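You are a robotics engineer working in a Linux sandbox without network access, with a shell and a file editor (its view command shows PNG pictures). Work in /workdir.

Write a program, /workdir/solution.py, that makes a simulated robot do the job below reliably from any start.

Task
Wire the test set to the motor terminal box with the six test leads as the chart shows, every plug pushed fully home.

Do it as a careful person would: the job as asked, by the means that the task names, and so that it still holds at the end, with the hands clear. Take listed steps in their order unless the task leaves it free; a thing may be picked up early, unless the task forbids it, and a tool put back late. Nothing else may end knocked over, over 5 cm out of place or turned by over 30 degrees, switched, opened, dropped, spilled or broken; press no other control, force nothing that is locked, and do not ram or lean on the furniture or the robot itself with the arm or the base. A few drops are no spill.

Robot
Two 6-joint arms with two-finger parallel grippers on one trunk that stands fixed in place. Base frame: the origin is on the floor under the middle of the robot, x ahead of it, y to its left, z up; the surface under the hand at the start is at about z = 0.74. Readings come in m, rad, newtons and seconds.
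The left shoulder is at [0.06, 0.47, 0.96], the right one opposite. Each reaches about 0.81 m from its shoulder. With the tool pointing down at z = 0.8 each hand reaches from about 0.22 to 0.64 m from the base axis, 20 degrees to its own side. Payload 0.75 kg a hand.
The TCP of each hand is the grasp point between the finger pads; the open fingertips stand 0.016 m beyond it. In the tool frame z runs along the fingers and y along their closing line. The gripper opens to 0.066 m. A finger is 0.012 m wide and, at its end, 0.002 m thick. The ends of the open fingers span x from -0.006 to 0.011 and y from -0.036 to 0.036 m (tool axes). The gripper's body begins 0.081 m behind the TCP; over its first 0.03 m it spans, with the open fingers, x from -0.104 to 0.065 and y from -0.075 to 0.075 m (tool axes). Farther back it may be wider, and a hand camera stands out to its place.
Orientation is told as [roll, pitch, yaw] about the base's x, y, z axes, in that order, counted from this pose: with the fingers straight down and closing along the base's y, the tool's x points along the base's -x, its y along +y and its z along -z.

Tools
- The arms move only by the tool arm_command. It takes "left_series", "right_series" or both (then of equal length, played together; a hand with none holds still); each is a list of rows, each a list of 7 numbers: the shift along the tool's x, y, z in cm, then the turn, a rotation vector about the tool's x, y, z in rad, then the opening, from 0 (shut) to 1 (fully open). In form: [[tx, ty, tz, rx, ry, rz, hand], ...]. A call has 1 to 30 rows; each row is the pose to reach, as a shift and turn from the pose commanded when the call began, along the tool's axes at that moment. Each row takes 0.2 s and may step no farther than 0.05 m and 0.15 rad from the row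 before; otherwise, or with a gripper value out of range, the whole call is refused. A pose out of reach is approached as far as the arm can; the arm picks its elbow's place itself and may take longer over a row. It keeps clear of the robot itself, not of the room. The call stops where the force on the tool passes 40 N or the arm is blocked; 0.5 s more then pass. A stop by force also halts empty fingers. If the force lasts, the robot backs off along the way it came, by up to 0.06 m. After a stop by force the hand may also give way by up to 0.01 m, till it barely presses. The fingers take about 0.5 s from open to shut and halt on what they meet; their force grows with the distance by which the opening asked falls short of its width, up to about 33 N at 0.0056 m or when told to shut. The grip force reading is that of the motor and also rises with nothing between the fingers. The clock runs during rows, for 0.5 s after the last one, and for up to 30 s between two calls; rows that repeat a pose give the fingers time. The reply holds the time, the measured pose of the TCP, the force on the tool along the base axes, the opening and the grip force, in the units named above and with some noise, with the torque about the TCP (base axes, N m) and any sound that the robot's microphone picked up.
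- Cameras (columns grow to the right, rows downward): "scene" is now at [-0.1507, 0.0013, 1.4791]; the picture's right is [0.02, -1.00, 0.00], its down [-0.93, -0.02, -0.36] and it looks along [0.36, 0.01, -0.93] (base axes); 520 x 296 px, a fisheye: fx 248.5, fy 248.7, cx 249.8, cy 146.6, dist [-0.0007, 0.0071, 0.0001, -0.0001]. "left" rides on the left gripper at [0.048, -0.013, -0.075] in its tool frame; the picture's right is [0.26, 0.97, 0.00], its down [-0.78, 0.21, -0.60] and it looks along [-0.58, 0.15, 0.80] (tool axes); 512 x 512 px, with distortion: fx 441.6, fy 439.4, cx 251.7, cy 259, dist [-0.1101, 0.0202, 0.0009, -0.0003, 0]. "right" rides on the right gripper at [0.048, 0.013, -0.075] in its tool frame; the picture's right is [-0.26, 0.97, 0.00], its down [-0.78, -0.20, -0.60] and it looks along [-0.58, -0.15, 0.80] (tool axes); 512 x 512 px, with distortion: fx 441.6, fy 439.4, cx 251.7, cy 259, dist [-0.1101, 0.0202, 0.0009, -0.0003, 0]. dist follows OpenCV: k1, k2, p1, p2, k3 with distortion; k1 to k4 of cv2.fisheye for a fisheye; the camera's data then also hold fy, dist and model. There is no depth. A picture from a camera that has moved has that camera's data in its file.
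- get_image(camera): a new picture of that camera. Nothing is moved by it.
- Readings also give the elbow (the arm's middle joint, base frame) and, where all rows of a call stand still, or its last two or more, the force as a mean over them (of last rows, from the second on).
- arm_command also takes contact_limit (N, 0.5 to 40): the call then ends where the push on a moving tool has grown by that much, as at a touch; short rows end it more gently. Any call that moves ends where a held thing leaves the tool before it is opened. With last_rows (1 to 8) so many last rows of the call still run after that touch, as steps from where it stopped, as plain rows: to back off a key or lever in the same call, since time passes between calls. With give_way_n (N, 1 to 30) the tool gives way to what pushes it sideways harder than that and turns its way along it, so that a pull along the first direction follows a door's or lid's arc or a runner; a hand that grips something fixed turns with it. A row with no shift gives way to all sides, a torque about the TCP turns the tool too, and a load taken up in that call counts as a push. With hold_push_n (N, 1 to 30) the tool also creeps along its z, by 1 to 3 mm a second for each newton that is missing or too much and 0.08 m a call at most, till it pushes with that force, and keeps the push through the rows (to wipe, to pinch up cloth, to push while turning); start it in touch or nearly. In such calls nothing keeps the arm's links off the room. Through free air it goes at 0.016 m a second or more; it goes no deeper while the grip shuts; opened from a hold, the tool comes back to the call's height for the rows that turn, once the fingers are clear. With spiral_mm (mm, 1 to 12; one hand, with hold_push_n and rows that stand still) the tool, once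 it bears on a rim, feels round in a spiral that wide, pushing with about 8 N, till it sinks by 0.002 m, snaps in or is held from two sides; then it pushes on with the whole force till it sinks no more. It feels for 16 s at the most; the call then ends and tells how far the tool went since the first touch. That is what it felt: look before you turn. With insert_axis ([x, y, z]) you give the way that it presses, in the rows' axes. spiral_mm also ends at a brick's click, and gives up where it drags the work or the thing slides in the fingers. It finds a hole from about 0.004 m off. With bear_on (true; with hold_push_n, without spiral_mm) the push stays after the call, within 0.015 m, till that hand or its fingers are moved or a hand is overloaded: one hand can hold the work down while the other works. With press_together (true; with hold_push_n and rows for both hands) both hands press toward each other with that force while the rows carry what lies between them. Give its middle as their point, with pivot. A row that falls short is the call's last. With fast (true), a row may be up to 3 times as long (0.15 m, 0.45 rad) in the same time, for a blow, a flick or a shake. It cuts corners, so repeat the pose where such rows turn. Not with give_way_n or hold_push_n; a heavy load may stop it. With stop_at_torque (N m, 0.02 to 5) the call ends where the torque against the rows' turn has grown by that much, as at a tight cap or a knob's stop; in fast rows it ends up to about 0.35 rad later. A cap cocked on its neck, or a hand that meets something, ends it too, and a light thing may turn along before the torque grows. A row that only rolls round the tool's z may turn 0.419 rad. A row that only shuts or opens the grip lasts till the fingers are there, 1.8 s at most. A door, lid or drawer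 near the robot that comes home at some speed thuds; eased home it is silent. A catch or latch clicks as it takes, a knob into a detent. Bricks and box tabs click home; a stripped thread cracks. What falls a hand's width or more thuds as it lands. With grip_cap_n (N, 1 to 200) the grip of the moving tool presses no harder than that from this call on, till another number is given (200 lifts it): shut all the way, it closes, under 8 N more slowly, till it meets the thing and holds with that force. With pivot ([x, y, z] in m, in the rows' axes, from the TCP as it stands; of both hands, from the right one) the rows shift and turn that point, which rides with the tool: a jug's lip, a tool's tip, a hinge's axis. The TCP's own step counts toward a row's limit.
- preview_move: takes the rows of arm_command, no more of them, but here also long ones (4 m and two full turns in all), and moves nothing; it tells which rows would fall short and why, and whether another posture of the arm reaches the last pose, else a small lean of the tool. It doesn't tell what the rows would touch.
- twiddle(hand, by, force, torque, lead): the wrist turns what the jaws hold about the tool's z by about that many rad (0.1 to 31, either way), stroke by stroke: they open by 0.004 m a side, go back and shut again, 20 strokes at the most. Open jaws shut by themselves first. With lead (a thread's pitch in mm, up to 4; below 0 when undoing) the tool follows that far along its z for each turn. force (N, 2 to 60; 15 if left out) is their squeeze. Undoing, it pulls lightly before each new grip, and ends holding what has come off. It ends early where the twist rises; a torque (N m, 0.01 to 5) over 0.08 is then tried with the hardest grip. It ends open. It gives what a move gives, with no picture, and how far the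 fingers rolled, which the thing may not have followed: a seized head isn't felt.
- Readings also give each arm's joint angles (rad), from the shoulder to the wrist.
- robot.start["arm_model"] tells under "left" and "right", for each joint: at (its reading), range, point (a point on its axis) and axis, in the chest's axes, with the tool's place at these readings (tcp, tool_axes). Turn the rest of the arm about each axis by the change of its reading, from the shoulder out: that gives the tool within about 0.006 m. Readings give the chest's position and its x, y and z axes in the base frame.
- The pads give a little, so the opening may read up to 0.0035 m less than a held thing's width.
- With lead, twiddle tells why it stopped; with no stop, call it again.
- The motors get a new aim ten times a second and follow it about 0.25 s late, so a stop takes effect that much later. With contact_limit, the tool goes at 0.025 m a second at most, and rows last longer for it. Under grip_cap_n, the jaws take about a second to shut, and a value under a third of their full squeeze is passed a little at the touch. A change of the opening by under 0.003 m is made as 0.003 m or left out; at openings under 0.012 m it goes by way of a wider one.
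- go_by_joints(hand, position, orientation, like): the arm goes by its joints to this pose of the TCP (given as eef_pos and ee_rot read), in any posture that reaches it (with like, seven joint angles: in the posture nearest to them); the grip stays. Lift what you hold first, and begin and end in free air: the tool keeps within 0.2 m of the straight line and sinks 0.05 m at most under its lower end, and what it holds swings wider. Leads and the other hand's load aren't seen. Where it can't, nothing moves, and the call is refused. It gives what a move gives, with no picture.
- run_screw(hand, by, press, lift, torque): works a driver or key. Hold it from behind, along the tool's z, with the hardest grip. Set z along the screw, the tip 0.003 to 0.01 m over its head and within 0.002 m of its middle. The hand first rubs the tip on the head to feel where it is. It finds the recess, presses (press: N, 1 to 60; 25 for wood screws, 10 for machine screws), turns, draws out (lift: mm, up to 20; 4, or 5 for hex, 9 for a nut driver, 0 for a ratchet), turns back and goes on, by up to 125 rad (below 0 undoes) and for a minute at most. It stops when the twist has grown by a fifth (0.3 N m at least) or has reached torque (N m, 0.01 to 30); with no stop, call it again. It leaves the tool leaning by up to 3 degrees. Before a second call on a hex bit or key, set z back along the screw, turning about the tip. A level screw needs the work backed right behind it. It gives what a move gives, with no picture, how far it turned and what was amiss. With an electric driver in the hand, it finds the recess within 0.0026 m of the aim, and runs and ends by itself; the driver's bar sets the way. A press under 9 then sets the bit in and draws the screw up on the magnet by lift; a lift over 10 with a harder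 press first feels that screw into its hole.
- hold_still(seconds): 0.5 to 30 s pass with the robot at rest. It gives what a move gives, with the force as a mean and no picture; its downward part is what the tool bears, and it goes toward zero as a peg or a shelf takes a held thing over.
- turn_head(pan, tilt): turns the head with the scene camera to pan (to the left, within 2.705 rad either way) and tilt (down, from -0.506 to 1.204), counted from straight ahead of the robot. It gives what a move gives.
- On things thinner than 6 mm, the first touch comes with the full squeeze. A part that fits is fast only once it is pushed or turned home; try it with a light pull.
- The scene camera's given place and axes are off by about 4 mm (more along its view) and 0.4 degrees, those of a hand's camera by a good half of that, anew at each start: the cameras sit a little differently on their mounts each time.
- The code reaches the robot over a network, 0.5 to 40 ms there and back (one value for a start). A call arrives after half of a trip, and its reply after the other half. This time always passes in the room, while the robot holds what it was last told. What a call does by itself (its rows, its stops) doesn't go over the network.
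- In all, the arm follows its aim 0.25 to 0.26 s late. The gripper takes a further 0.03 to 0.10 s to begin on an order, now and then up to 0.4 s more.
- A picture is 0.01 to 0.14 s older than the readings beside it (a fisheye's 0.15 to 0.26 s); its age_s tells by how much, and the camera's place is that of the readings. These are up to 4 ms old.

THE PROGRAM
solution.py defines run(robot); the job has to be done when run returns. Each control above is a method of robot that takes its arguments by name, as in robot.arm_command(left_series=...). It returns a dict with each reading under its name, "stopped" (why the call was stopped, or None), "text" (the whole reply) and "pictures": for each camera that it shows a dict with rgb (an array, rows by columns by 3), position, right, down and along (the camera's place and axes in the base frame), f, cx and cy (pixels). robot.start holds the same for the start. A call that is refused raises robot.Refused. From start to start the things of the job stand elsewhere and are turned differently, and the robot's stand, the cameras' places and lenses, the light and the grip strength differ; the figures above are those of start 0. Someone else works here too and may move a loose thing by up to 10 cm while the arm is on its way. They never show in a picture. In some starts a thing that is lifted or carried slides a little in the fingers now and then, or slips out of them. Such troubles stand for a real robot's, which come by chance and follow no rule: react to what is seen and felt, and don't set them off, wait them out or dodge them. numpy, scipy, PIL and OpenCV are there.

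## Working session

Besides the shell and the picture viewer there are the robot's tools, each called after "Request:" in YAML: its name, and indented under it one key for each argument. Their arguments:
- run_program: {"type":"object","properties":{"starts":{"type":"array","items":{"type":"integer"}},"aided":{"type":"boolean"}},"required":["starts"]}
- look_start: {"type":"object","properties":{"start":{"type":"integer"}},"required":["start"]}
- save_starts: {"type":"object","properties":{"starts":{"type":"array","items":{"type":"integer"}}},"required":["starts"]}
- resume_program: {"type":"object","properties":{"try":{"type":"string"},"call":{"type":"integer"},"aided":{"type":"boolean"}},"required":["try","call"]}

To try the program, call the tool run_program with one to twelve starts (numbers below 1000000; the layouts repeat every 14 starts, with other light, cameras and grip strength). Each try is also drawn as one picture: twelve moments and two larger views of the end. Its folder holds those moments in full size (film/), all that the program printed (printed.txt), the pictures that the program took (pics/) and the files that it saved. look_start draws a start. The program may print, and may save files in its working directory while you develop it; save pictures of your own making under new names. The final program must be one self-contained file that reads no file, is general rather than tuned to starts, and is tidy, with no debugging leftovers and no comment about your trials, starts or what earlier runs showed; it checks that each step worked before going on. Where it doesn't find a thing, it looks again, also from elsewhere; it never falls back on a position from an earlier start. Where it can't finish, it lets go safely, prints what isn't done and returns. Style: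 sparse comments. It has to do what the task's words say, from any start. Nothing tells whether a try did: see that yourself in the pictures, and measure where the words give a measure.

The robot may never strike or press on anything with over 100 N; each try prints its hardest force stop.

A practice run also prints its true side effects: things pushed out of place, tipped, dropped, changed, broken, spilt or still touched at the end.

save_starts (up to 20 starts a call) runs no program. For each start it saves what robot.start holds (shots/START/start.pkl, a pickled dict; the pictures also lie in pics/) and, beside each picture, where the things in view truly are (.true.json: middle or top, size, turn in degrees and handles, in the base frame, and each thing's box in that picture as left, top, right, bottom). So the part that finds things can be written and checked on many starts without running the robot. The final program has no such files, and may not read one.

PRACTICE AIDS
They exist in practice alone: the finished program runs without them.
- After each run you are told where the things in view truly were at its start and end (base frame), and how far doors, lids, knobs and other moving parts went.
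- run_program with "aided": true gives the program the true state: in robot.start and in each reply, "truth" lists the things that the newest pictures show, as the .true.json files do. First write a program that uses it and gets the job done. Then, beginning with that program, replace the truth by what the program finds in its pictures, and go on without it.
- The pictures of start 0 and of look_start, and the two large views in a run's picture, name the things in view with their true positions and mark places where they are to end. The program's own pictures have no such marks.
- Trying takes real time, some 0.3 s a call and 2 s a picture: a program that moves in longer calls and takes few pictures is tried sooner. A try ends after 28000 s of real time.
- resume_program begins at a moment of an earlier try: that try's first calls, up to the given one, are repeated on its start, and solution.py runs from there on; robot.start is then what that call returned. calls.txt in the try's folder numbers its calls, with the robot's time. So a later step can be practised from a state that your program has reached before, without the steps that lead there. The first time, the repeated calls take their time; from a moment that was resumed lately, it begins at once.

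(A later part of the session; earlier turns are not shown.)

```bash
cd /workdir && cat src/e_plug.py
```

```text
# ---------------------------------------------------------------- plugs

HUES = {"red": (0.82, -0.43, -0.38), "yellow": (0.46, 0.36, -0.82), "green": (-0.69, 0.72, -0.03), "blue": (-0.63, -0.13, 0.77)}
COLOURS = [*HUES, "white", "black"]
LYING = TABLE + BODY_RADIUS


def lathe(*rings, square=0.0):
    """Corners of a solid along x; each ring is (x, radius), and `square` flattens its four sides."""
    angle = (np.arange(16) + 0.5) * np.pi / 8
    round_part = np.c_[np.cos(angle), np.sin(angle)]
    return np.vstack([np.c_[np.full(16, x), (r - square) * round_part / np.cos(np.pi / 16) + square * np.sign(round_part)] for x, r in rings])


BODY = lathe((-BODY_HALF, 0.0054), (0.001 - BODY_HALF, BODY_RADIUS), (BODY_HALF - 0.001, BODY_RADIUS), (BODY_HALF, 0.0054), square=0.00225)
PIN = lathe((BODY_HALF, PIN_RADIUS), (PIN_END - 0.0013, PIN_RADIUS), (PIN_END, 0.0009))
BOOT = lathe((-BODY_HALF, 0.00415), (BOOT_END, 0.0025))


def tones(view):
    """The picture in log colours, with the bench's colour as zero."""
    if not hasattr(view, "tones"):
        image = np.log(view.rgb + 10)
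        uv = np.mgrid[8:image.shape[1]:16, 8:image.shape[0]:16].reshape(2, -1).T
        rays = view.rays(uv) @ view.pose[:3, :3].T
        hits = view.pose[:3, 3] + rays * (TABLE - view.pose[2, 3]) / np.minimum(rays[:, 2:], -1e-3)
        free = sample(view.free, uv) > 0.5
        bench = free & (hits[:, 0] > 0.25) & (hits[:, 0] < 0.52)
        view.tones = image - np.median(sample(image, uv)[bench if bench.sum() > 40 else free], 0)
    return view.tones


def share_of(colour, image):
    """How much of this colour each of these tones has; the bench and other colours have none."""
    chroma = image - image.mean(-1, keepdims=True)
    strength = np.linalg.norm(chroma, axis=-1) + 1e-6
    if colour in HUES:
        return strength * np.exp(8 * (chroma @ np.float32(HUES[colour]) / strength - 1))
    return (image.mean(-1) * (1 if colour == "white" else -1)).clip(-0.4, 0.9) * np.exp(-(strength / 0.22) ** 2)


def likeness(view, colour):
    """A picture in which this colour is bright."""
    if colour in HUES:
        return (view.rgb - view.rgb.mean(2, keepdims=True)) @ np.float32(HUES[colour])
    return view.rgb.mean(2) * (1 if colour == "white" else -1)


def plug_outline(view, T):
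    """Silhouette points of a plug, their normals, and their part: 0 body, 1 pin, 2 boot."""
    solids = (BODY, PIN, BOOT)
    hulls = [cv2.convexHull(view.lens(apply(T, solid)).astype(np.float32)) for solid in solids]
    size = 0.001 * view.K[0, 0] / T[2, 3]
    kept = []
    for k, solid in enumerate(solids):
        points, normals = outline(view, T, solid, max(1.0, 0.6 * size))
        keep = np.array([all(cv2.pointPolygonTest(hull, tuple(uv), True) < -0.6 * size for j, hull in enumerate(hulls) if j != k)
                         for uv in view.lens(apply(T, points))])
        if solid is BOOT:
            keep &= points[:, 0] > BOOT_END + 0.001
        kept.append((points[keep], normals[keep], np.full(keep.sum(), k)))
    return [np.concatenate(column) for column in zip(*kept)]


def fit_plug(view, colour, prior, spread, reaches, start=None, pin=True, height=False):
    """Fit a plug's pose in the camera frame; also tells the share of each part's outline that was found."""
    T, image = prior if start is None else start, likeness(view, colour)
    if T[2, 3] < 0.04:
        return T, np.zeros(3), np.zeros(3)
    size, about = view.K[0, 0] / T[2, 3], prior
    if height:
        about, spread = inv(view.pose) @ flat(*(view.pose @ prior)[:3, 3], yaw_of(view.pose @ prior)), spread * (1, 1, 0.01, 1, 1, 1)
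    for reach in reaches:
        points, normals, part = plug_outline(view, T)
        if not pin:
            points, normals, part = (column[(part != 1) & (points[:, 0] < BODY_HALF - 0.002)] for column in (points, normals, part))
        uv, reach = view.lens(apply(T, points)), max(1.5, reach * size)
        found, strength = find_edges(view.free, image, uv, normals, reach, 1)
        metal = (part == 1) | (colour == "white" and reach < 0.0008 * size)
        if metal.any():
            found[metal], strength[metal] = find_edges(view.free, tones(view) * 100, uv[metal], normals[metal], min(reach, max(1.5, 0.002 * size)))
        keep = strength > 2.5
        if keep.sum() < 12:
            return T, np.zeros(3), np.zeros(3)
        T, miss = solve_pose(view, T, points[keep], found[keep], normals[keep], prior, spread, about, max(0.6, 0.00035 * size))
    shown = np.bincount(part, sample(view.free, uv) > 0.99, 3)
    hits = np.bincount(part[keep][miss < max(0.8, 0.0005 * size)], minlength=3)
    return T, hits / np.maximum(shown, 4), shown / np.maximum(np.bincount(part, minlength=3), 1)


def merit(fit):
    _, hits, shown = fit
    weights = np.array([0.6, 0.15, 0.25]) * (shown > 0.25)
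    return hits @ weights / max(weights.sum(), 0.6)


def rolled(T, angle):
    return T @ nudge([0, 0, 0, angle, 0, 0])


def best_fit(fits, enough, rate=merit):
    """The best of these fits; those after one that is good enough are never made."""
    best = None
    for fit in fits:
        if best is None or rate(fit) > rate(best) + 0.02:
            best = fit
        if rate(best) > enough:
            break
    return best


def bench_map(view, boxes, centre, size):
    """The bench seen from above at 1 mm a cell: tones, where they are valid, and each cell's place."""
    steps = np.arange(-size / 2, size / 2, 0.001)
    grid = np.stack(np.broadcast_arrays(centre[0] + steps[:, None], centre[1] + steps[None, :], LYING), -1)
    uv, eye = view.pixels(grid), view.pose[:3, 3]
    valid = (sample(view.free, uv) > 0.99) & (np.linalg.norm(grid - eye, axis=-1) < 3.2 * (eye[2] - LYING))
    valid &= (grid[..., 0] > 0.24) & (grid[..., 0] < 0.68) & ((grid - eye) @ view.pose[:3, 2] > 0.03)
    for box in boxes:
        foot = apply(inv(box), grid)
        valid &= (foot[..., 0] < 0) | (np.abs(foot[..., 1]) > BOX_HALF)
        corners = np.array(list(itertools.product((0, BOX_DEPTH), (-BOX_HALF, BOX_HALF), (-SOCKET_HEIGHT, BOX_HEIGHT - SOCKET_HEIGHT))))
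        start, end = apply(inv(box), eye), foot
        with np.errstate(divide="ignore", invalid="ignore"):
            near, far = (corners[0] - start) / (end - start), (corners[-1] - start) / (end - start)
        valid &= np.minimum(near, far).max(-1) > np.minimum(np.maximum(near, far).min(-1), 1)
    return sample(tones(view), uv), valid, grid


def plug_stamp(colour, yaw):
    """A lying plug from above at 2 mm a cell, the patch round it, and its body."""
    x, y = np.mgrid[-47:47, -47:47] + 0.5
    ahead, aside = x * np.cos(yaw) + y * np.sin(yaw), np.abs(y * np.cos(yaw) - x * np.sin(yaw))
    body = (np.abs(ahead) < 16.5) & (aside < 6.6)
    tail = (ahead < 0) & (aside < np.interp(ahead, (-28.5, -16), (2, 4.2)))
    pin = (ahead > 16.5) & (ahead < 33) & (aside < 1.8)
    layers = np.dstack([(body | tail) + pin * {"black": -0.6, "white": 0.7}.get(colour, 0), (np.abs(ahead) < 41) & (aside < 13), body])
    return cv2.resize(layers.astype(np.float32), (47, 47), interpolation=cv2.INTER_AREA).transpose(2, 0, 1)


def is_plug(view, colour, T, match):
    """Tells a plug from a cable, a shadow or a glint: a black one by its pin, body and tail, the others by their outline."""
    ahead, aside = np.mgrid[-40:31, -16:17] / 1000
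    uv = view.pixels(apply(T, np.dstack([ahead, aside, 0 * ahead])))
    tail, body, front = (np.median(sample(tones(view), uv[rows]), 0) for rows in (np.s_[:11], np.s_[29:52], np.s_[60:]))
    if colour not in HUES and np.ptp(np.median(body[14:19], 0)) > 0.35:
        return False
    if colour == "black":
        pin = ndi.white_tophat(front.mean(1), 7)[13:20].max() > 0.13
        wide = body.mean(1).max() - ndi.grey_closing(body.mean(1), 9)[12:21].min() > 0.6
        cable = ndi.black_tophat(tail.mean(1), 11)[10:23].max() > 0.4
        return sample(view.free, uv)[65, 16] > 0.5 and (pin and wide or match > 0.71 and (pin or cable))
    hits = fit_plug(view, colour, inv(view.pose) @ T, np.array([0.002, 0.002, 0.002, 0.01, 0.03, 0.1]), (0.003, 0.0015, 0.001))[1]
    return hits[0] > 0.6 and hits[2] > 0.35 or match > 0.81


def find_plugs(view, boxes, centre, size, colour):
    """Plugs of this colour that lie on the bench in this picture, as (quality, pose), the best first."""
    image, valid, grid = bench_map(view, boxes, centre, size)
    fine, least = (share_of(colour, image) * valid).astype(np.float32), {"white": 0.08, "black": 0.25}.get(colour, 0.25)
    if cv2.erode(fine, np.ones((5, 5))).max() < least:
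        return []
    shown, shares = (blur(layer.astype(np.float32), 0.8)[::2, ::2] for layer in (valid, fine))
    squares, yaws, scores = shares ** 2 / (shown + 1e-3), rad(np.arange(0, 360, 7.5)), []
    for yaw in yaws:
        stamp, patch, body = plug_stamp(colour, yaw)
        n, s, ss, m, mm, sm, core = (cv2.filter2D(layer, -1, kernel, borderType=cv2.BORDER_CONSTANT) for layer, kernel in (
            (shown, patch), (shown, patch * stamp), (shown, patch * stamp ** 2), (shares, patch), (squares, patch),
            (shares, patch * stamp), (shown, body / body.sum())))
        n = n + 1e-3
        together, spread = sm - s * m / n, np.maximum(ss - s * s / n, 1)
        score = together / np.sqrt(spread * np.maximum(mm - m * m / n, 1e-3)) * (n / patch.sum()).clip(0, 1) ** 0.4
        scores.append(score * (together > least * spread) * (core > 0.9))
    scores, plugs = np.array(scores), []
    best = scores.max(0)
    for r, c in np.argwhere((best == cv2.dilate(best, np.ones((11, 11), np.uint8))) & (best > (0.66 if colour == "white" else 0.6))):
        k = scores[:, r, c].argmax()
        T = flat(*grid[2 * r, 2 * c], yaws[k] + yaws[1] * peak_offset(*scores[np.arange(k - 1, k + 2) % len(yaws), r, c]))
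        dbg("cand", colour, T[:3, 3], np.degrees(yaw_of(T)), best[r, c])
        if is_plug(view, colour, T, best[r, c]):
            plugs.append((float(best[r, c]), T))
    return sorted(plugs, key=lambda plug: -plug[0])


def refit_lying(view, boxes, colour, guess, least):
    """A closer fit of a lying plug; it is sought round about if it has moved."""
    def fits(near):
        starts = [(0, 0), (0, 5), (6, 0), (-6, 0), (-12, 0), (12, 0), (-8, 10)]
        for (ahead, up), roll in itertools.product(starts, (0, np.pi / 4)):
            start = rolled(inv(view.pose) @ flat(*near[:2, 3], LYING + 0.001, yaw_of(near)) @ pose((ahead / 1000, 0, up / 1000)), roll)
            T = fit_plug(view, colour, start, np.array([0.006, 0.006, 0.006, 0.01, 0.03, 0.2]), (0.005, 0.002), height=True)[0]
            yield fit_plug(view, colour, T, np.array([0.002, 0.002, 0.002, 0.2, 0.05, 0.05]), (0.0015, 0.001, 0.0007))

    def rate(fit):
        height = (view.pose @ fit[0])[2, 3] - LYING
        return merit(fit) - (min(height, 0) / 0.012) ** 2 - (max(height, 0) / 0.04) ** 2

    best = best_fit(fits(guess), 0.88, rate)
    if rate(best) < 0.8:
        others = [T for _, T in find_plugs(view, boxes, guess[:2, 3], 0.24, colour)]
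        for T in sorted(others, key=lambda T: np.linalg.norm(T[:2, 3] - guess[:2, 3]))[:1]:
            if rate(best) < 0.55 or np.linalg.norm(T[:2, 3] - guess[:2, 3]) < 0.03:
                best = max(best, best_fit(fits(T), 0.88, rate), key=rate)
    dbg("refit", *best[1:], rate(best))
    dbg_data("fit", T=best[0], colour=colour, guess=guess, what="lying")
    T = view.pose @ best[0]
    return shifted(T, (0, 0, max(0, LYING - 0.003 - T[2, 3]))) if rate(best) > least and best[2][0] > 0.4 else None


def rear_edges(view, T):
    """Points and normals on the upper rims of the body's rear face and of the boot's two ends."""
    points, normals = [], []
    for ring in (BODY[16:32], BOOT[:16], BOOT[16:]):
        at, outward = outline(view, T, ring, 0.0006 * view.K[0, 0] / T[2, 3])
        ahead = view.lens(apply(T, at + (0.001, 0, 0))) - view.lens(apply(T, at))
        upper = (ahead * outward).sum(1) > 0
        points.append(at[upper])
        normals.append(outward[upper])
    return np.vstack(points), np.vstack(normals)


def edge_scores(view, slopes, T, shifts):
    """How well a plug's edges show at this pose, under each of these shifts along its own axes."""
    points, normals = (np.vstack(parts) for parts in zip(plug_outline(view, T)[:2], rear_edges(view, T)))
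    uv = view.lens(apply(T, points + shifts[:, None]))
    slope, shown = sample(slopes, uv).reshape(*uv.shape, 2), sample(view.free, uv)
    across = np.abs((slope * normals[:, None]).sum(-1)).max(-1)
    along = np.abs((slope * normals[:, None, ::-1] * [1, -1]).sum(-1)).max(-1)
    clear = (across - along).clip(0)
    return ((clear / (clear + 0.015) - 0.3) * shown).mean(1) + 0.3


def fit_held(view, mount, opening, colour, held, fresh):
    """The plug's pose in the tool frame, or None. It may have slid and tilted in the plane between the fingers."""
    view = copy.copy(view)
    hide_fingers(view, mount, opening, 2, [np.sign(mount[1, 3])])
    layers = (np.log(view.rgb.mean(2) + 15), likeness(view, colour) / 150)
    slopes = np.dstack([ndi.gaussian_filter(layer, 1.5, order=order) for layer in layers for order in ((0, 1), (1, 0))])
    plane = inv(upright(inv(held)))
    plane = inv(mount) @ shifted(plane @ flat(0, 0, 0, -np.arcsin(plane[1, 0] / np.sign(plane[1, 1]))), (0, -plane[1, 3], 0))
    corner = np.pi / 4 - np.arccos(min(1, (opening - 0.0074) / 0.0064))
    rolls = (corner, -corner, 0) if fresh and corner > 0.1 else (turn_of(inv(plane) @ inv(mount) @ held)[0],)
    shifts = np.array(list(itertools.product(np.arange(-10, 12.1, 1), [0], np.arange(-5, 7.1, 0.6)))) / 1000
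    choices = []
    for pitch, roll in itertools.product(np.arange(-0.42, 0.43, 0.06), rolls):
        T = rolled(plane @ nudge([0, 0, 0, 0, pitch, 0]), roll)
        moves = shifts @ plane[:3, :3].T
        scores = edge_scores(view, slopes, T, moves @ T[:3, :3]) - 0.1 * pitch ** 2 - 200 * (shifts ** 2).sum(1)
        choices.append((scores.max(), shifted(T, moves[scores.argmax()])))
    starts = [T for _, T in sorted(choices, key=lambda choice: -choice[0])[:3]]
    spread = np.array([0.001, 0.0003, 0.001, 0.03, 0.04, 0.02])
    fits = [fit_plug(view, colour, T, spread, (0.0007, 0.0005)) for T in starts]
    if colour != "white":
        fits += [fit_plug(view, colour, T, spread * (3, 1, 2, 1, 2, 1), (0.003, 0.0015, 0.0007, 0.0005)) for T in (*starts[:2], rolled(plane, rolls[0]))]
    if not fresh:
        fits.append(fit_plug(view, colour, inv(mount) @ held, spread / 20, (0.0005,)))
    rates = np.array([edge_scores(view, slopes, fit[0], np.zeros((1, 3)))[0] + (0.1 if colour == "white" else 0.4) * merit(fit) for fit in fits])
    rates[-1] += 0 if fresh else 0.035
    best = fits[rates.argmax()]
    dbg("held", gap(np.eye(4), inv(held) @ mount @ best[0]) * 1e3, *best[1:], rates.round(2).tolist())
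    dbg_data("fit", T=best[0], colour=colour, prior=inv(mount) @ held, what="held", fresh=fresh)
    return mount @ best[0] if best[1][0] > 0.4 else None


def fouled(view, mount, colour, held):
    """Tells whether another lead's cable lies on the held plug, between the fingers."""
    top = np.array(list(itertools.product(np.linspace(-0.006, 0.012, 13), np.linspace(-0.004, 0.004, 9), [BODY_RADIUS + 0.0017])))
    seen = sample(tones(view), view.lens(apply(inv(mount) @ inv(upright(inv(held))), top)))
    strange = [share_of(other, seen) > (0.8 if other == "black" else 0.25) for other in (*HUES, "black") if other != colour]
    dbg("fouled", np.any(strange, 0).mean())
    return np.any(strange, 0).mean() > 0.16


def seated_depth(view, colour, seat):
    """How deep the pin is in its socket, or None if no such plug shows there."""
    prior, spread = inv(view.pose) @ seat, np.array([0.005, 0.0003, 0.0003, 0.3, 0.02, 0.02])
    T, hits, shown = best_fit((fit_plug(view, colour, rolled(prior, roll), spread, (0.003, 0.0015, 0.001, 0.0007), rolled(prior @ pose((-out, 0, 0)), roll), False)
                               for out in (0, 0.004, 0.008) for roll in (0, np.pi / 4)), 0.8)
    dbg("seat", gap(np.eye(4), inv(prior) @ T) * 1e3, hits, shown)
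    dbg_data("fit", T=T, colour=colour, prior=prior, what="seat")
    return HOME + (inv(prior) @ T)[0, 3] if hits[0] > 0.4 and shown[0] > 0.5 else None
```

```bash
cd /workdir && cat src/d_arm.py; cat src/a_head.py
```

```text
# ---------------------------------------------------------------- arms

class Arm:
    """One arm. Poses given to it are true ones: it allows for its joints' offsets, droop and friction."""

    JOINTS = [0, 1, 3, 4, 5, 6]
    FRICTION = np.array([0.0065, 0.013, 0.008, 0.002, 0.002, 0.003])
    STIFFNESS = np.array([90.0, 200.0, 240.0, 70.0, 110.0, 50.0])

    def __init__(self, robot, name):
        self.robot, self.name, self.side = robot, name, SIDE[name]
        start = robot.start
        model, chest = start["arm_model"][name], pose(start["chest position"], np.array(start["chest axes"]).T)
        self.zero = np.array(model["at"])[self.JOINTS]
        self.limits = np.array(model["range"])[self.JOINTS]
        self.points = apply(chest, model["point"])[self.JOINTS]
        self.axes = np.array(model["axis"])[self.JOINTS] @ chest[:3, :3].T
        self.axes /= np.linalg.norm(self.axes, axis=1, keepdims=True)
        self.home = chest @ pose(model["tcp"], Rotation.from_matrix(np.array(model["tool_axes"]).T).as_matrix())
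        self.offset = np.zeros(6)
        self.offsets = []
        self.trim = np.zeros((2, 6))
        self.snapped = False
        self.read(start)
        self.told_mount = self.mount = inv(self.reading) @ View(start["pictures"][name]).told
        self.grip = min(1.0, self.opening / JAW)
        self.resync()

    def forward(self, q):
        """Tool pose, Jacobian and joint positions."""
        T, axes, points = np.eye(4), [], []
        for axis, point, angle in zip(self.axes, self.points, q - self.zero):
            axes.append(T[:3, :3] @ axis)
            points.append(T[:3, :3] @ point + T[:3, 3])
            R = turn(axis * angle)
            T = T @ pose(point - R @ point, R)
        T, axes, points = T @ self.home, np.array(axes), np.array(points)
        return T, np.vstack([np.cross(axes, T[:3, 3] - points).T, axes.T]), points

    def inverse(self, T, q):
        q = np.array(q, float)
        for _ in range(40):
            now, J, _ = self.forward(q)
            miss = gap(now, T)
            if np.abs(miss).max() < 2e-6:
                break
            step = np.linalg.solve(J.T @ J + 1e-6 * np.eye(6), J.T @ miss)
            q += step / max(1, np.abs(step).max() / 0.3)
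        return q, np.abs(miss).max() < 1e-3

    def posture(self, T, elbow=0.6):
        """Joint angles for a tool pose, if it is within easy reach and clear of the wrist's dead point."""
        wrist = apply(T @ inv(self.home), self.points[4]) - self.points[1]
        longest = np.linalg.norm(np.diff(self.points[[1, 2, 4]], axis=0), axis=1).sum()
        if np.linalg.norm(wrist) > longest:
            return None
        swing = -self.side * np.arctan2(wrist[1], wrist[0])
        heading = self.side * np.arctan2(-T[0, 1], T[1, 1])
        for roll in (0, 2 * np.pi):
            twist = wrap(swing + heading)
            q, solved = self.inverse(T, (swing, 0.3, 1.6, 0, 1.0, twist - roll * np.sign(twist)))
            inside = (q > self.limits[:, 0] + 0.08).all() and (q < self.limits[:, 1] - 0.08).all()
            if solved and inside and q[2] > elbow and abs(q[3]) < 1.6 and q[4] > 0.22:
                return q
        return None

    def drawn_in(self, tool):
        """This pose, moved towards the shoulder as far as it takes to be within easy reach."""
        way = (self.points[1] - tool[:3, 3]) * (1, 1, 0)
        poses = (shifted(tool, way / np.linalg.norm(way) * distance) for distance in np.arange(0, 0.11, 0.02))
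        return next((T for T in poses if self.posture(T, 0.5) is not None), tool)

    def droop(self, q):
        """How far the aim must lead each joint to bear the arm's weight."""
        T, _, points = self.forward(q)
        out = np.cross(self.axes[0] * np.sign(self.axes[0, 2]), turn(self.axes[0] * (q[0] - self.zero[0])) @ self.axes[1]) * -1
        elbow, wrist, tool = ((p - points[1]) @ out for p in (points[2], points[4], T[:3, 3]))
        return np.array([0, -0.012 * elbow - 0.028 * wrist - 0.008 * tool, -0.022 * (wrist - elbow) - 0.006 * (tool - elbow), 0, 0, 0])

    def read(self, reply):
        name = self.name
        self.reading = pose(reply[name + "_eef_pos"], Rotation.from_euler("xyz", reply[name + "_ee_rot"]).as_matrix() @ DOWN)
        joints = np.array(reply[name + "_joint angles"])[self.JOINTS]
        self.q, solved = self.inverse(self.reading, joints)
        if not solved or np.abs(self.q - joints).max() > 0.05:
            self.q = joints
        self.opening = reply[name + "_opening"]
        self.force = np.array(reply.get(name + "_mean force", reply[name + "_ft_force"]))

    def resync(self):
        self.aim = self.forward(self.q + self.droop(self.q))[0]

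    @property
    def tool(self):
        return self.forward(self.q + self.offset)[0]

    def look(self):
        reply = self.robot.get_image(camera=self.name)
        self.listen(reply)
        view = View(reply["pictures"][self.name])
        self.reading = view.told @ inv(self.told_mount)
        q, solved = self.inverse(self.reading, self.q)
        if solved and np.abs(q - self.q).max() < 0.05:
            self.q = q
        view.pose = self.tool @ self.mount
        hide_fingers(view, self.mount, self.opening)
        dbg_view(self, view)
        return view

    def correct(self, view, camera):
        """Take a camera pose that was measured in a picture as the true one."""
        view.pose = camera
        for _ in range(3):
            T, J, _ = self.forward(self.q + self.offset)
            J = J * np.r_[1, 1, 1, 0.1, 0.1, 0.1][:, None]
            miss = gap(T, camera @ inv(self.mount)) * np.r_[1, 1, 1, 0.1, 0.1, 0.1]
            self.offset += np.linalg.solve(J.T @ J + 1e-6 * np.eye(6), J.T @ miss - 1e-6 * self.offset)
        if not self.offsets or np.abs(self.q - self.offsets[-1][0]).max() > 0.25:
            self.offsets.append((self.q, self.offset.copy()))

    def expect(self, tool):
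        """Take the joint offsets that were measured in postures like this pose's."""
        q = self.posture(tool, 0.35)
        if self.offsets and q is not None:
            postures, offsets = map(np.array, zip(*self.offsets))
            weights = np.exp(-(((postures - q) * (1, 1, 1, 0.5, 0.5, 0.3)) ** 2).sum(1) / 0.18) + 0.01
            self.offset = weights @ offsets / weights.sum()

    def send(self, aims, grip=None):
        """Play commanded poses as rows; tells whether the arm was stopped or fell short."""
        self.grip = self.grip if grip is None else grip
        for first in range(0, len(aims), 30):
            batch = [inv(self.aim) @ T for T in aims[first:first + 30]]
            rows = [[*(100 * T[:3, 3]).tolist(), *turn_of(T).tolist(), float(self.grip)] for T in batch]
            try:
                reply = self.robot.arm_command(**{self.name + "_series": rows})
            except self.robot.Refused as refusal:
                raise Setback(f"a move was refused: {refusal}")
            self.aim = tidy(self.aim @ batch[-1])
            self.read(reply)
            self.listen(reply)
            dbg_move(self, reply)
            if reply["stopped"] or "out of reach" in reply["text"]:
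                self.resync()
                return True
        return False

    def listen(self, reply):
        self.snapped |= any(line.startswith("heard") and "snap" in line for line in reply["text"].splitlines())

    def lead(self, q, way):
        """The aim's lead on each joint that just slides it the given way (-1, 0 or 1)."""
        edges = self.droop(q) + self.trim + np.outer((-1, 1), self.FRICTION)
        return edges.mean(0) + way * (edges[1] - edges[0]) / 2

    def route(self, goals, step=0.04):
        """True joint angles along straight lines through these tool poses, or None."""
        path = [self.q + self.offset]
        for goal in goals:
            first, last = path[-1], self.posture(goal, 0.35)
            start = self.forward(first)[0]
            if last is None:
                last, solved = self.inverse(goal, first)
                if not solved or np.abs(last - first).max() > 0.8:
                    return None
            count = int(max(np.linalg.norm(goal[:3, 3] - start[:3, 3]) / step, np.abs(last - first).max() / 0.15)) + 1
            for share in np.arange(1, count + 1) / count:
                seed = first + share * (last - first)
                q, solved = self.inverse(pose(blend(start, goal, share)[:3, 3], self.forward(seed)[0][:3, :3]), seed)
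                path.append(q if solved and np.abs(q - seed).max() < 0.8 else seed)
        return path

    def move(self, *goals, grip=None, step=0.04, rest=2, learn=True):
        path = self.route(goals, step)
        if path is None:
            raise Setback(f"the {self.name} hand cannot reach {goals[-1][:3, 3].round(2)}")
        joints = np.array(path) - self.offset
        aims = [self.forward(q + self.lead(q, np.clip((q - before) / 0.002, -1, 1)))[0] for before, q in zip(joints, joints[1:])]
        if self.send(self.spaced(aims) + aims[-1:] * rest, grip):
            raise Snag(f"the {self.name} hand met something")
        if learn:
            self.learn_friction(joints[-2], joints[-1])

    def creep(self, goal, push=(0, 0, 0), learn=True):
        """A short, exact step that also bears on something with the given force at the pads."""
        q, solved = self.inverse(goal, self.q + self.offset)
        if not solved:
            raise Setback(f"the {self.name} hand cannot reach {goal[:3, 3].round(2)}")
        before, q = self.q, q - self.offset
        strain = self.forward(q)[1].T @ np.r_[push, np.cross(goal[:3, :3] @ PAD, push)] / self.STIFFNESS
        aim = self.forward(q + self.lead(q, np.clip((q - before) / 0.001, -1, 1)) + strain)[0]
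        stopped = self.send(self.spaced([blend(self.aim, aim, 0.5), aim]) + [aim] * 2)
        dbg("creep", (q - before) * 1e3, (q - self.q) * 1e3)
        if learn and not stopped:
            self.learn_friction(before, q, 0.6)
        return stopped

    def spaced(self, aims):
        rows = [self.aim]
        for T in aims:
            d, first = gap(rows[-1], T), rows[-1]
            count = int(max(np.linalg.norm(d[:3]) / 0.048, np.linalg.norm(d[3:]) / 0.14)) + 1
            rows += [blend(first, T, (k + 1) / count) for k in range(count)]
        return rows[1:]

    def learn_friction(self, before, wanted, gain=0.5):
        slid = wanted - before
        for j in np.flatnonzero((np.abs(slid) > 0.001) & (np.abs(wanted - self.q).max() < 0.05)):
            change = gain * np.clip(wanted[j] - self.q[j], -0.01, 0.01)
            self.trim[:, j] += 0.3 * change
            self.trim[int(slid[j] > 0), j] += 0.7 * change
        self.trim = self.trim.clip(-0.04, 0.04)

    def set_grip(self, width, rest=2):
        self.send([self.aim] * rest, min(1.0, width / JAW))

    def aimed_at(self, target, distance, lean, yaw, through=(0, 0, 0.016)):
        """The tool pose that shows the target at this distance, in line with a point of the tool."""
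        eye = self.mount[:3, 3]
        ray = (through - eye) / np.linalg.norm(through - eye)
        R = tool_axes(lean, yaw)
        return pose(target - R @ (eye + distance * ray), R)


"""Wire the test set to the motor terminal box as the hook-up chart shows."""
import contextlib
import copy
import functools
import itertools

import cv2
import numpy as np
from scipy import ndimage as ndi
from scipy.optimize import least_squares, linear_sum_assignment
from scipy.spatial.transform import Rotation

TABLE = 0.74
SIDE = {"left": 1, "right": -1}
JAW = 0.066

# Panel frame: origin mid socket row, x into the box, y to the left, z up.
SOCKET_STEP, SOCKET_HEIGHT, RING = 0.038, 0.055, 0.010
FACE_HALF, FACE_TOP, FACE_BOTTOM = 0.119, 0.064, 0.049
BOX_HALF, BOX_HEIGHT, BOX_DEPTH = 0.125, 0.125, 0.125

# Plug frame: origin mid body, x towards the pin, z up.
BODY_HALF, BODY_RADIUS, PIN_END, PIN_RADIUS, BOOT_END = 0.016, 0.0064, 0.033, 0.0017, -0.0285
HOME = PIN_END - BODY_HALF

rad = np.radians


class Setback(Exception):
    """A step did not work out; the job may try it another way."""


class Snag(Setback):
    """The hand was held back, or has caught a cable."""


class Impasse(Setback):
    """Trying again at once would not help."""


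# ---------------------------------------------------------------- geometry

def pose(position=(0, 0, 0), rotation=None):
    T = np.eye(4)
    T[:3, 3] = position
    if rotation is not None:
        T[:3, :3] = rotation
    return T


def tidy(T):
    return pose(T[:3, 3], Rotation.from_matrix(T[:3, :3]).as_matrix())


def inv(T):
    return pose(-T[:3, :3].T @ T[:3, 3], T[:3, :3].T)


def apply(T, points):
    return np.asarray(points, float) @ T[:3, :3].T + T[:3, 3]


def turn(vector):
    return cv2.Rodrigues(np.array(vector, float))[0]


def turn_of(R):
    return Rotation.from_matrix(R[:3, :3]).as_rotvec()


def nudge(x):
    return pose(x[:3], turn(x[3:6]))


def gap(A, B):
    """Shift and turn from pose A to pose B, in the outer axes."""
    return np.r_[B[:3, 3] - A[:3, 3], turn_of(B[:3, :3] @ A[:3, :3].T)]


def blend(A, B, share):
    d = gap(A, B) * share
    return pose(A[:3, 3] + d[:3], turn(d[3:]) @ A[:3, :3])


def shifted(T, shift):
    return pose(T[:3, 3] + shift, T[:3, :3])


def flat(x, y, z, yaw):
    return pose((x, y, z), turn((0, 0, yaw)))


def yaw_of(T):
    return np.arctan2(T[1, 0], T[0, 0])


def wrap(angle):
    return (angle + np.pi) % (2 * np.pi) - np.pi


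DOWN = np.diag([-1.0, 1.0, -1.0])


def tool_axes(lean, yaw=0.0, roll=0.0):
    """Fingers down, then leaning so that they point ahead, then rolled and yawed."""
    return turn((0, 0, yaw)) @ turn((roll, 0, 0)) @ turn((0, -lean, 0)) @ DOWN


# ---------------------------------------------------------------- pictures

class View:
    """A picture with its lens and the camera's pose."""

    def __init__(self, data):
        self.rgb = np.asarray(data["rgb"])[..., :3].astype(np.float32)
        axes = np.array([data["right"], data["down"], data["along"]], float).T
        self.told = pose(data["position"], Rotation.from_matrix(axes).as_matrix())
        self.pose = self.told
        self.K = np.array([[data["f"], 0, data["cx"]], [0, data.get("fy", data["f"]), data["cy"]], [0, 0, 1.0]])
        self.dist = np.array(data.get("dist", np.zeros(5)), float)
        self.fisheye = data.get("model") == "fisheye"
        self.free = np.ones(self.rgb.shape[:2], np.float32)

    def lens(self, X):
        depth = np.maximum(X[..., 2], 1e-3)
        x, y, k = X[..., 0] / depth, X[..., 1] / depth, self.dist
        r2 = x * x + y * y
        if self.fisheye:
            r = np.sqrt(r2) + 1e-9
            t = np.arctan(r)
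            g = t * np.polyval([k[3], k[2], k[1], k[0], 1], t * t) / r
            u, v = x * g, y * g
        else:
            g = np.polyval([k[4], k[1], k[0], 1], np.minimum(r2, 2))
            u = x * g + 2 * k[2] * x * y + k[3] * np.minimum(r2 + 2 * x * x, 6)
            v = y * g + 2 * k[3] * x * y + k[2] * np.minimum(r2 + 2 * y * y, 6)
        return np.stack([u * self.K[0, 0] + self.K[0, 2], v * self.K[1, 1] + self.K[1, 2]], -1)

    def pixels(self, points):
        return self.lens(apply(inv(self.pose), points))

    def rays(self, uv):
        n = cv2.undistortPointsIter(np.asarray(uv, float).reshape(-1, 1, 2), self.K, self.dist, None, None, (3, 20, 1e-6))
        return np.c_[n.reshape(-1, 2), np.ones(len(n))]


def sample(image, uv):
    uv = np.clip(uv, -1e4, 1e4).astype(np.float32)
    if uv.ndim == 2:
        return sample(image, uv[None])[0]
    return cv2.remap(image, uv[..., 0], uv[..., 1], cv2.INTER_LINEAR)


def blur(image, sigma):
    return cv2.GaussianBlur(image, (0, 0), sigma)


def correlate(image, template, mask=None):
    score = cv2.matchTemplate(image, template, cv2.TM_CCOEFF_NORMED, mask=mask)
    score[~np.isfinite(score) | (np.abs(score) > 1.01)] = 0
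    return score


def peak_offset(before, at, after):
    return np.clip(0.5 * (before - after) / np.minimum(before - 2 * at + after, -1e-9), -1, 1)


def peak(score):
    """Column, row and height of the highest value, to a fraction of a cell."""
    r, c = np.unravel_index(score.argmax(), score.shape)
    dc = peak_offset(*score[r, c - 1:c + 2]) if 0 < c < score.shape[1] - 1 else 0
    dr = peak_offset(*score[r - 1:r + 2, c]) if 0 < r < score.shape[0] - 1 else 0
    return c + dc, r + dr, score[r, c]
```

```bash
cd /workdir && grep "==\|!!" runs/029_start209/log.txt | cut -c1-200 | head -80; cat src/f_room.py; sed -n 255,282p src/g_job.py
```

```text
[24] == chart None
[26] == chart None
[28] == chart {'red': [(0, 0), (1, 1)], 'yellow': [(0, 1), (1, 0)], 'blue': [(0, 2), (1, 3)], 'green': [(0, 3), (1, 2)], 'white': [(0, 4), (1, 5)], 'black': [(0, 5), (1, 4)]}
[49] == lay yellow right [ 0.413 -0.052] 0 to [0.33  0.008] 20 0.3866
[70] == lay green right [ 0.492 -0.134] -16 to [ 0.45  -0.059] 20 0.3628
[89] == direct black left [0.377 0.068] 25 (0, 5)
[126] == seated black (0, 5) True 0.01687
[130] == direct black right [0.409 0.01 ] 10 (1, 4)
[169] == seated black (1, 4) True 0.01713
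[177] == lay white left [0.499 0.333] 7 to [0.43  0.363] 0 0.1776
[198] == lay white left [0.5058 0.2639] 3 to [0.45   0.3089] 0 0.2127
[219] == lay yellow left [0.3709 0.0207] 15 to [0.35   0.1098] 20 0.1044
[242] == direct yellow right [ 0.4069 -0.1193] -15 (1, 0)
[277] == seated yellow (1, 0) True 0.01764
[283] == direct yellow left [0.3445 0.1182] 22 (0, 1)
[322] == seated yellow (0, 1) True 0.01685
[328] == lay white left [0.4537 0.3139] 15 to [0.35   0.3139] 20 0.3611
[347] == direct red left [0.429 0.245] -8 (0, 0)
[386] == seated red (0, 0) True 0.01737
[390] == direct red left [0.415 0.179] -7 (1, 1)
[425] == seated red (1, 1) True 0.01747
[435] == lay green right [ 0.453  -0.0552] 14 to [0.41   0.0338] 20 0.292
[451] !! setback the right hand met something
[461] == lay green right [ 0.4573 -0.0469] 7 to [0.41   0.0338] 20 0.2958
[486] == direct green right [ 0.474 -0.2  ] -22 (1, 2)
[523] == seated green (1, 2) True 0.01766
[527] == direct green left [0.411  0.0358] 28 (0, 3)
[564] == seated green (0, 3) True 0.01573
[570] == lay white left [0.4097 0.3439] 29 to [0.33   0.0099] -40 0.5967
[591] == direct white left [0.4337 0.3679] 44 (0, 4)
[628] == seated white (0, 4) True 0.01663
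[632] == direct white right [0.3287 0.0076] -66 (1, 5)
[673] == seated white (1, 5) True 0.01696
[681] == lay blue left [0.499 0.427] 7 to [0.45  0.238] 20 0.8863
[702] == direct blue left [0.491 0.491] 29 (0, 2)
[737] == seated blue (0, 2) True 0.01648
[741] == direct blue left [0.453  0.2364] 9 (1, 3)
[780] == seated blue (1, 3) True 0.01756
[784] == check red (0, 0) [17.1]
[790] == check yellow (0, 1) [16.2 16.3 16.3]
[792] == check blue (0, 2) [16.7]
[798] == check green (0, 3) [15.8 16.  16.1]
[804] == check white (0, 4) [15.8 15.9 15.9]
[806] == check black (0, 5) [17.1]
[808] == check yellow (1, 0) [17.2]
[810] == check red (1, 1) [17.3]
[812] == check green (1, 2) [17.5]
[816] == check blue (1, 3) [17.7]
[822] == check black (1, 4) []
[824] !! setback the black plug is not in its socket
[827] == check white (1, 5) [16.7]
[827] == home 11
[906] !! setback a black plug was not found
[909] == check red (0, 0) [17.2]
[915] == check yellow (0, 1) [16.2 16.4 16.4]
[917] == check blue (0, 2) [16.6]
[923] == check green (0, 3) [15.8 16.  16. ]
[929] == check white (0, 4) [15.9 15.9 15.9]
[931] == check black (0, 5) [17.2]
[933] == check yellow (1, 0) [17.2]
[935] == check red (1, 1) [17.4]
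[937] == check green (1, 2) [17.5]
[941] == check blue (1, 3) [17.7]
[943] == check white (1, 5) [16.7]
[943] == home 11
[1022] !! setback a black plug was not found
[1025] == check red (0, 0) [17.3]
[1027] == check yellow (0, 1) [16.3]
[1029] == check blue (0, 2) [16.6]
[1035] == check green (0, 3) [15.9 16.  16. ]
[1041] == check white (0, 4) [15.8 15.8 15.9]
[1043] == check black (0, 5) [17.2]
[1045] == check yellow (1, 0) [17.3]
[1047] == check red (1, 1) [17.4]
[1049] == check green (1, 2) [17.6]
[1052] == check blue (1, 3) [17.7]
[1054] == check white (1, 5) [16.7]
[1054] == home 11
[1133] !! setback a black plug was not found
[1136] == check red (0, 0) [17.1]
# ---------------------------------------------------------------- clearances and grips

def block(*spans):
    return np.array(list(itertools.product(*(np.linspace(a, b, int(abs(b - a) / 0.018) + 2) for a, b in spans))))


PALM = np.array([[(-0.018, 0.018), (-0.07, 0.07), (-0.09, -0.066)],
                 [(-0.104, -0.05), (-0.025, 0.025), (-0.125, -0.083)],
                 [(0.036, 0.065), (-0.03, 0.03), (-0.095, -0.062)],
                 [(-0.03, 0.03), (-0.04, 0.04), (-0.22, -0.1)]])
HAND = np.vstack([block(*spans) for spans in PALM])
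SPINE = np.c_[np.linspace(BOOT_END, BODY_HALF, 6), np.zeros((6, 2))]
CABLE = 0.39
PAD = np.array([0.0017, 0, 0.012])
NARROW, SHUT = 0.024, 0.0005
BEAM_FRONT, BEAM_TOP = 0.192, 0.842


@functools.lru_cache(64)
def finger_points(opening):
    return np.vstack([finger_corners(side, opening, -0.03) for side in (1, -1)]
                     + [block((-0.024, 0.03), (side * opening / 2, side * (opening / 2 + 0.024)), (-0.04, -0.064)) for side in (1, -1)])


def box_distance(boxes, points):
    least = np.inf
    for box in boxes:
        inside = apply(inv(box), points) - (BOX_DEPTH / 2, 0, BOX_HEIGHT / 2 - SOCKET_HEIGHT)
        beyond = np.abs(inside) - (BOX_DEPTH / 2, BOX_HALF, BOX_HEIGHT / 2)
        distance = np.linalg.norm(beyond.clip(0), axis=1) + beyond.max(1).clip(max=0)
        least = min(least, distance.min(), BOX_DEPTH / 2 + 0.05 - inside[:, 0].max())
    return least


def hand_distance(tool, opening, points):
    local = apply(inv(tool), points)
    x, y, up = local[:, 0], np.abs(local[:, 1]), 0.0165 - local[:, 2]
    fingers = np.max([x - 0.0069 - 0.195 * up, 0.93 * (-x - 0.0036 - 0.39 * up), 0.91 * (y - opening / 2 - 0.0012 - 0.46 * up), -up, up - 0.085], 0)
    return min(fingers.min(), (np.abs(local[:, None] - PALM.mean(2)) - np.ptp(PALM, axis=2) / 2).max(2).min())


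def grip_on_bench(lean, along=0.0, backwards=False, roll=0.0):
    """The tool in the frame of a lying plug, with the lower fingertip on the bench."""
    R = tool_axes(lean, np.pi * backwards, roll)
    tips = np.vstack([finger_corners(side, NARROW)[:4] for side in (1, -1)])
    height = -(tips @ R.T)[:, 2].min() - BODY_RADIUS
    pad = R @ PAD
    return pose((along - pad[0], -pad[1] + (height + pad[2]) * R[1, 2] / R[2, 2], height), R)


def level(T):
    return flat(*T[:3, 3], yaw_of(T))


def upright(grip):
    """A tool pose in a plug's frame, rolled about the pin till the fingers close level."""
    return tidy(nudge([0, 0, 0, -np.arctan2(grip[2, 1], grip[1, 1]), 0, 0]) @ grip)


def backed(tool, distance):
    return tool @ pose((0, 0, -distance))


def lifted(tool, height, back=0.0):
    """At least this high, and so much nearer to the robot."""
    return shifted(tool, (-back, 0, max(0, height - tool[2, 3])))


def cable_needed(plug, other):
    ends = [apply(T, [(BOOT_END, 0, 0), (BOOT_END - 0.025, 0, 0)]) for T in (plug, other)]
    return 0.05 + np.linalg.norm(ends[0][1] - ends[1][1])


def hairpin(plug, other):
    """How sharply the cable has to turn round behind this plug, from 0 to 4."""
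    way = apply(inv(plug), apply(other, SPINE[0])) - SPINE[0]
    return (1 + way[0] / np.linalg.norm(way)) ** 2 * np.clip((cable_needed(plug, other) - 0.2) / 0.15, 0, 1)


def slung(first, second):
    """Points along a lead that is plugged in at these two places."""
    ends = [apply(T, SPINE[0]) for T in (first, second)]
    half, angle = (ends[1] - ends[0]) / 2, np.linspace(0, np.pi, 40)[:, None]
    depth = np.sqrt(max(2 * (CABLE / np.pi) ** 2 - half @ half, 0))
    return np.vstack([apply(first, SPINE), apply(second, SPINE), ends[0] + half * (1 - np.cos(angle)) - first[:3, 0] * depth * np.sin(angle)])


def cover(plug, lead):
    """Above 0 where a plugged-in lead would be in the way of taking this plug."""
    room = np.where(np.arange(len(lead)) < 2 * len(SPINE), 0.042, 0.022)
    return max(0, (1 - np.linalg.norm(lead[:, :2] - plug[:2, 3], axis=1) / room).max())


def clutter_map(view, boxes, centre, size):
    """A function that tells how much lies on the bench around given places (1 where unseen)."""
    image, valid, grid = bench_map(view, boxes, centre, size)
    levels = (image * 60 + 128).clip(0, 255).astype(np.uint8)
    odd = np.abs(levels.astype(np.float32) - cv2.medianBlur(levels, 31)).max(2) / 60
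    clutter = blur(np.where(valid, ((odd - 0.1) / 0.15).clip(0, 1), 0.3).astype(np.float32), 2)
    return lambda points: sample(clutter - 0.3, (points[:, 1::-1] - grid[0, 0, 1::-1]) / 0.001) + 0.3


        if not self.loose[colour]:
            self.loose[colour] = last_seen
            raise Impasse(f"a {colour} plug was not found")
        return self.plugs(colour)

    # ------------------------------------------------------------ choosing what to do

    def socket_roll(self, arm, socket, grip, strict=True):
        """The least roll about the pin with which this arm serves a socket, or None."""
        choices = [(0, 0.9), (8, 0.9), (16, 0.9), (16, 0.7), (22, 0.7)] + ([] if strict else [(22, 0.5), (30, 0.5), (-10, 0.5)])
        for roll, elbow in choices:
            rolled = nudge([0, 0, 0, -rad(roll) * arm.side, 0, 0]) @ grip
            if all(self.usable(arm, self.seat(socket, depth) @ rolled, 0.013, 0.001, elbow, socket) for depth in (0.018, -0.035)):
                return -rad(roll) * arm.side
        return None

    def can_take(self, arm, plug, grip, spare=0.0):
        tool = level(plug) @ grip
        return self.usable(arm, tool, elbow=0.62 + spare) and self.usable(arm, backed(tool, 0.04), elbow=0.5)

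    def grips(self, colour, leans):
        """Leans and places along the body to take a plug by; after a miss, others come first."""
        misses = self.misses[colour]
        places = np.roll([0, -0.007, 0.003], -(misses // 2))
        return [(rad(lean), along) for along in places for lean in np.roll(leans, -2 * misses)]

    def servers(self, colour, socket):
        """Arms and grips that serve a socket; first those that still do if the plug tilts a little."""
```

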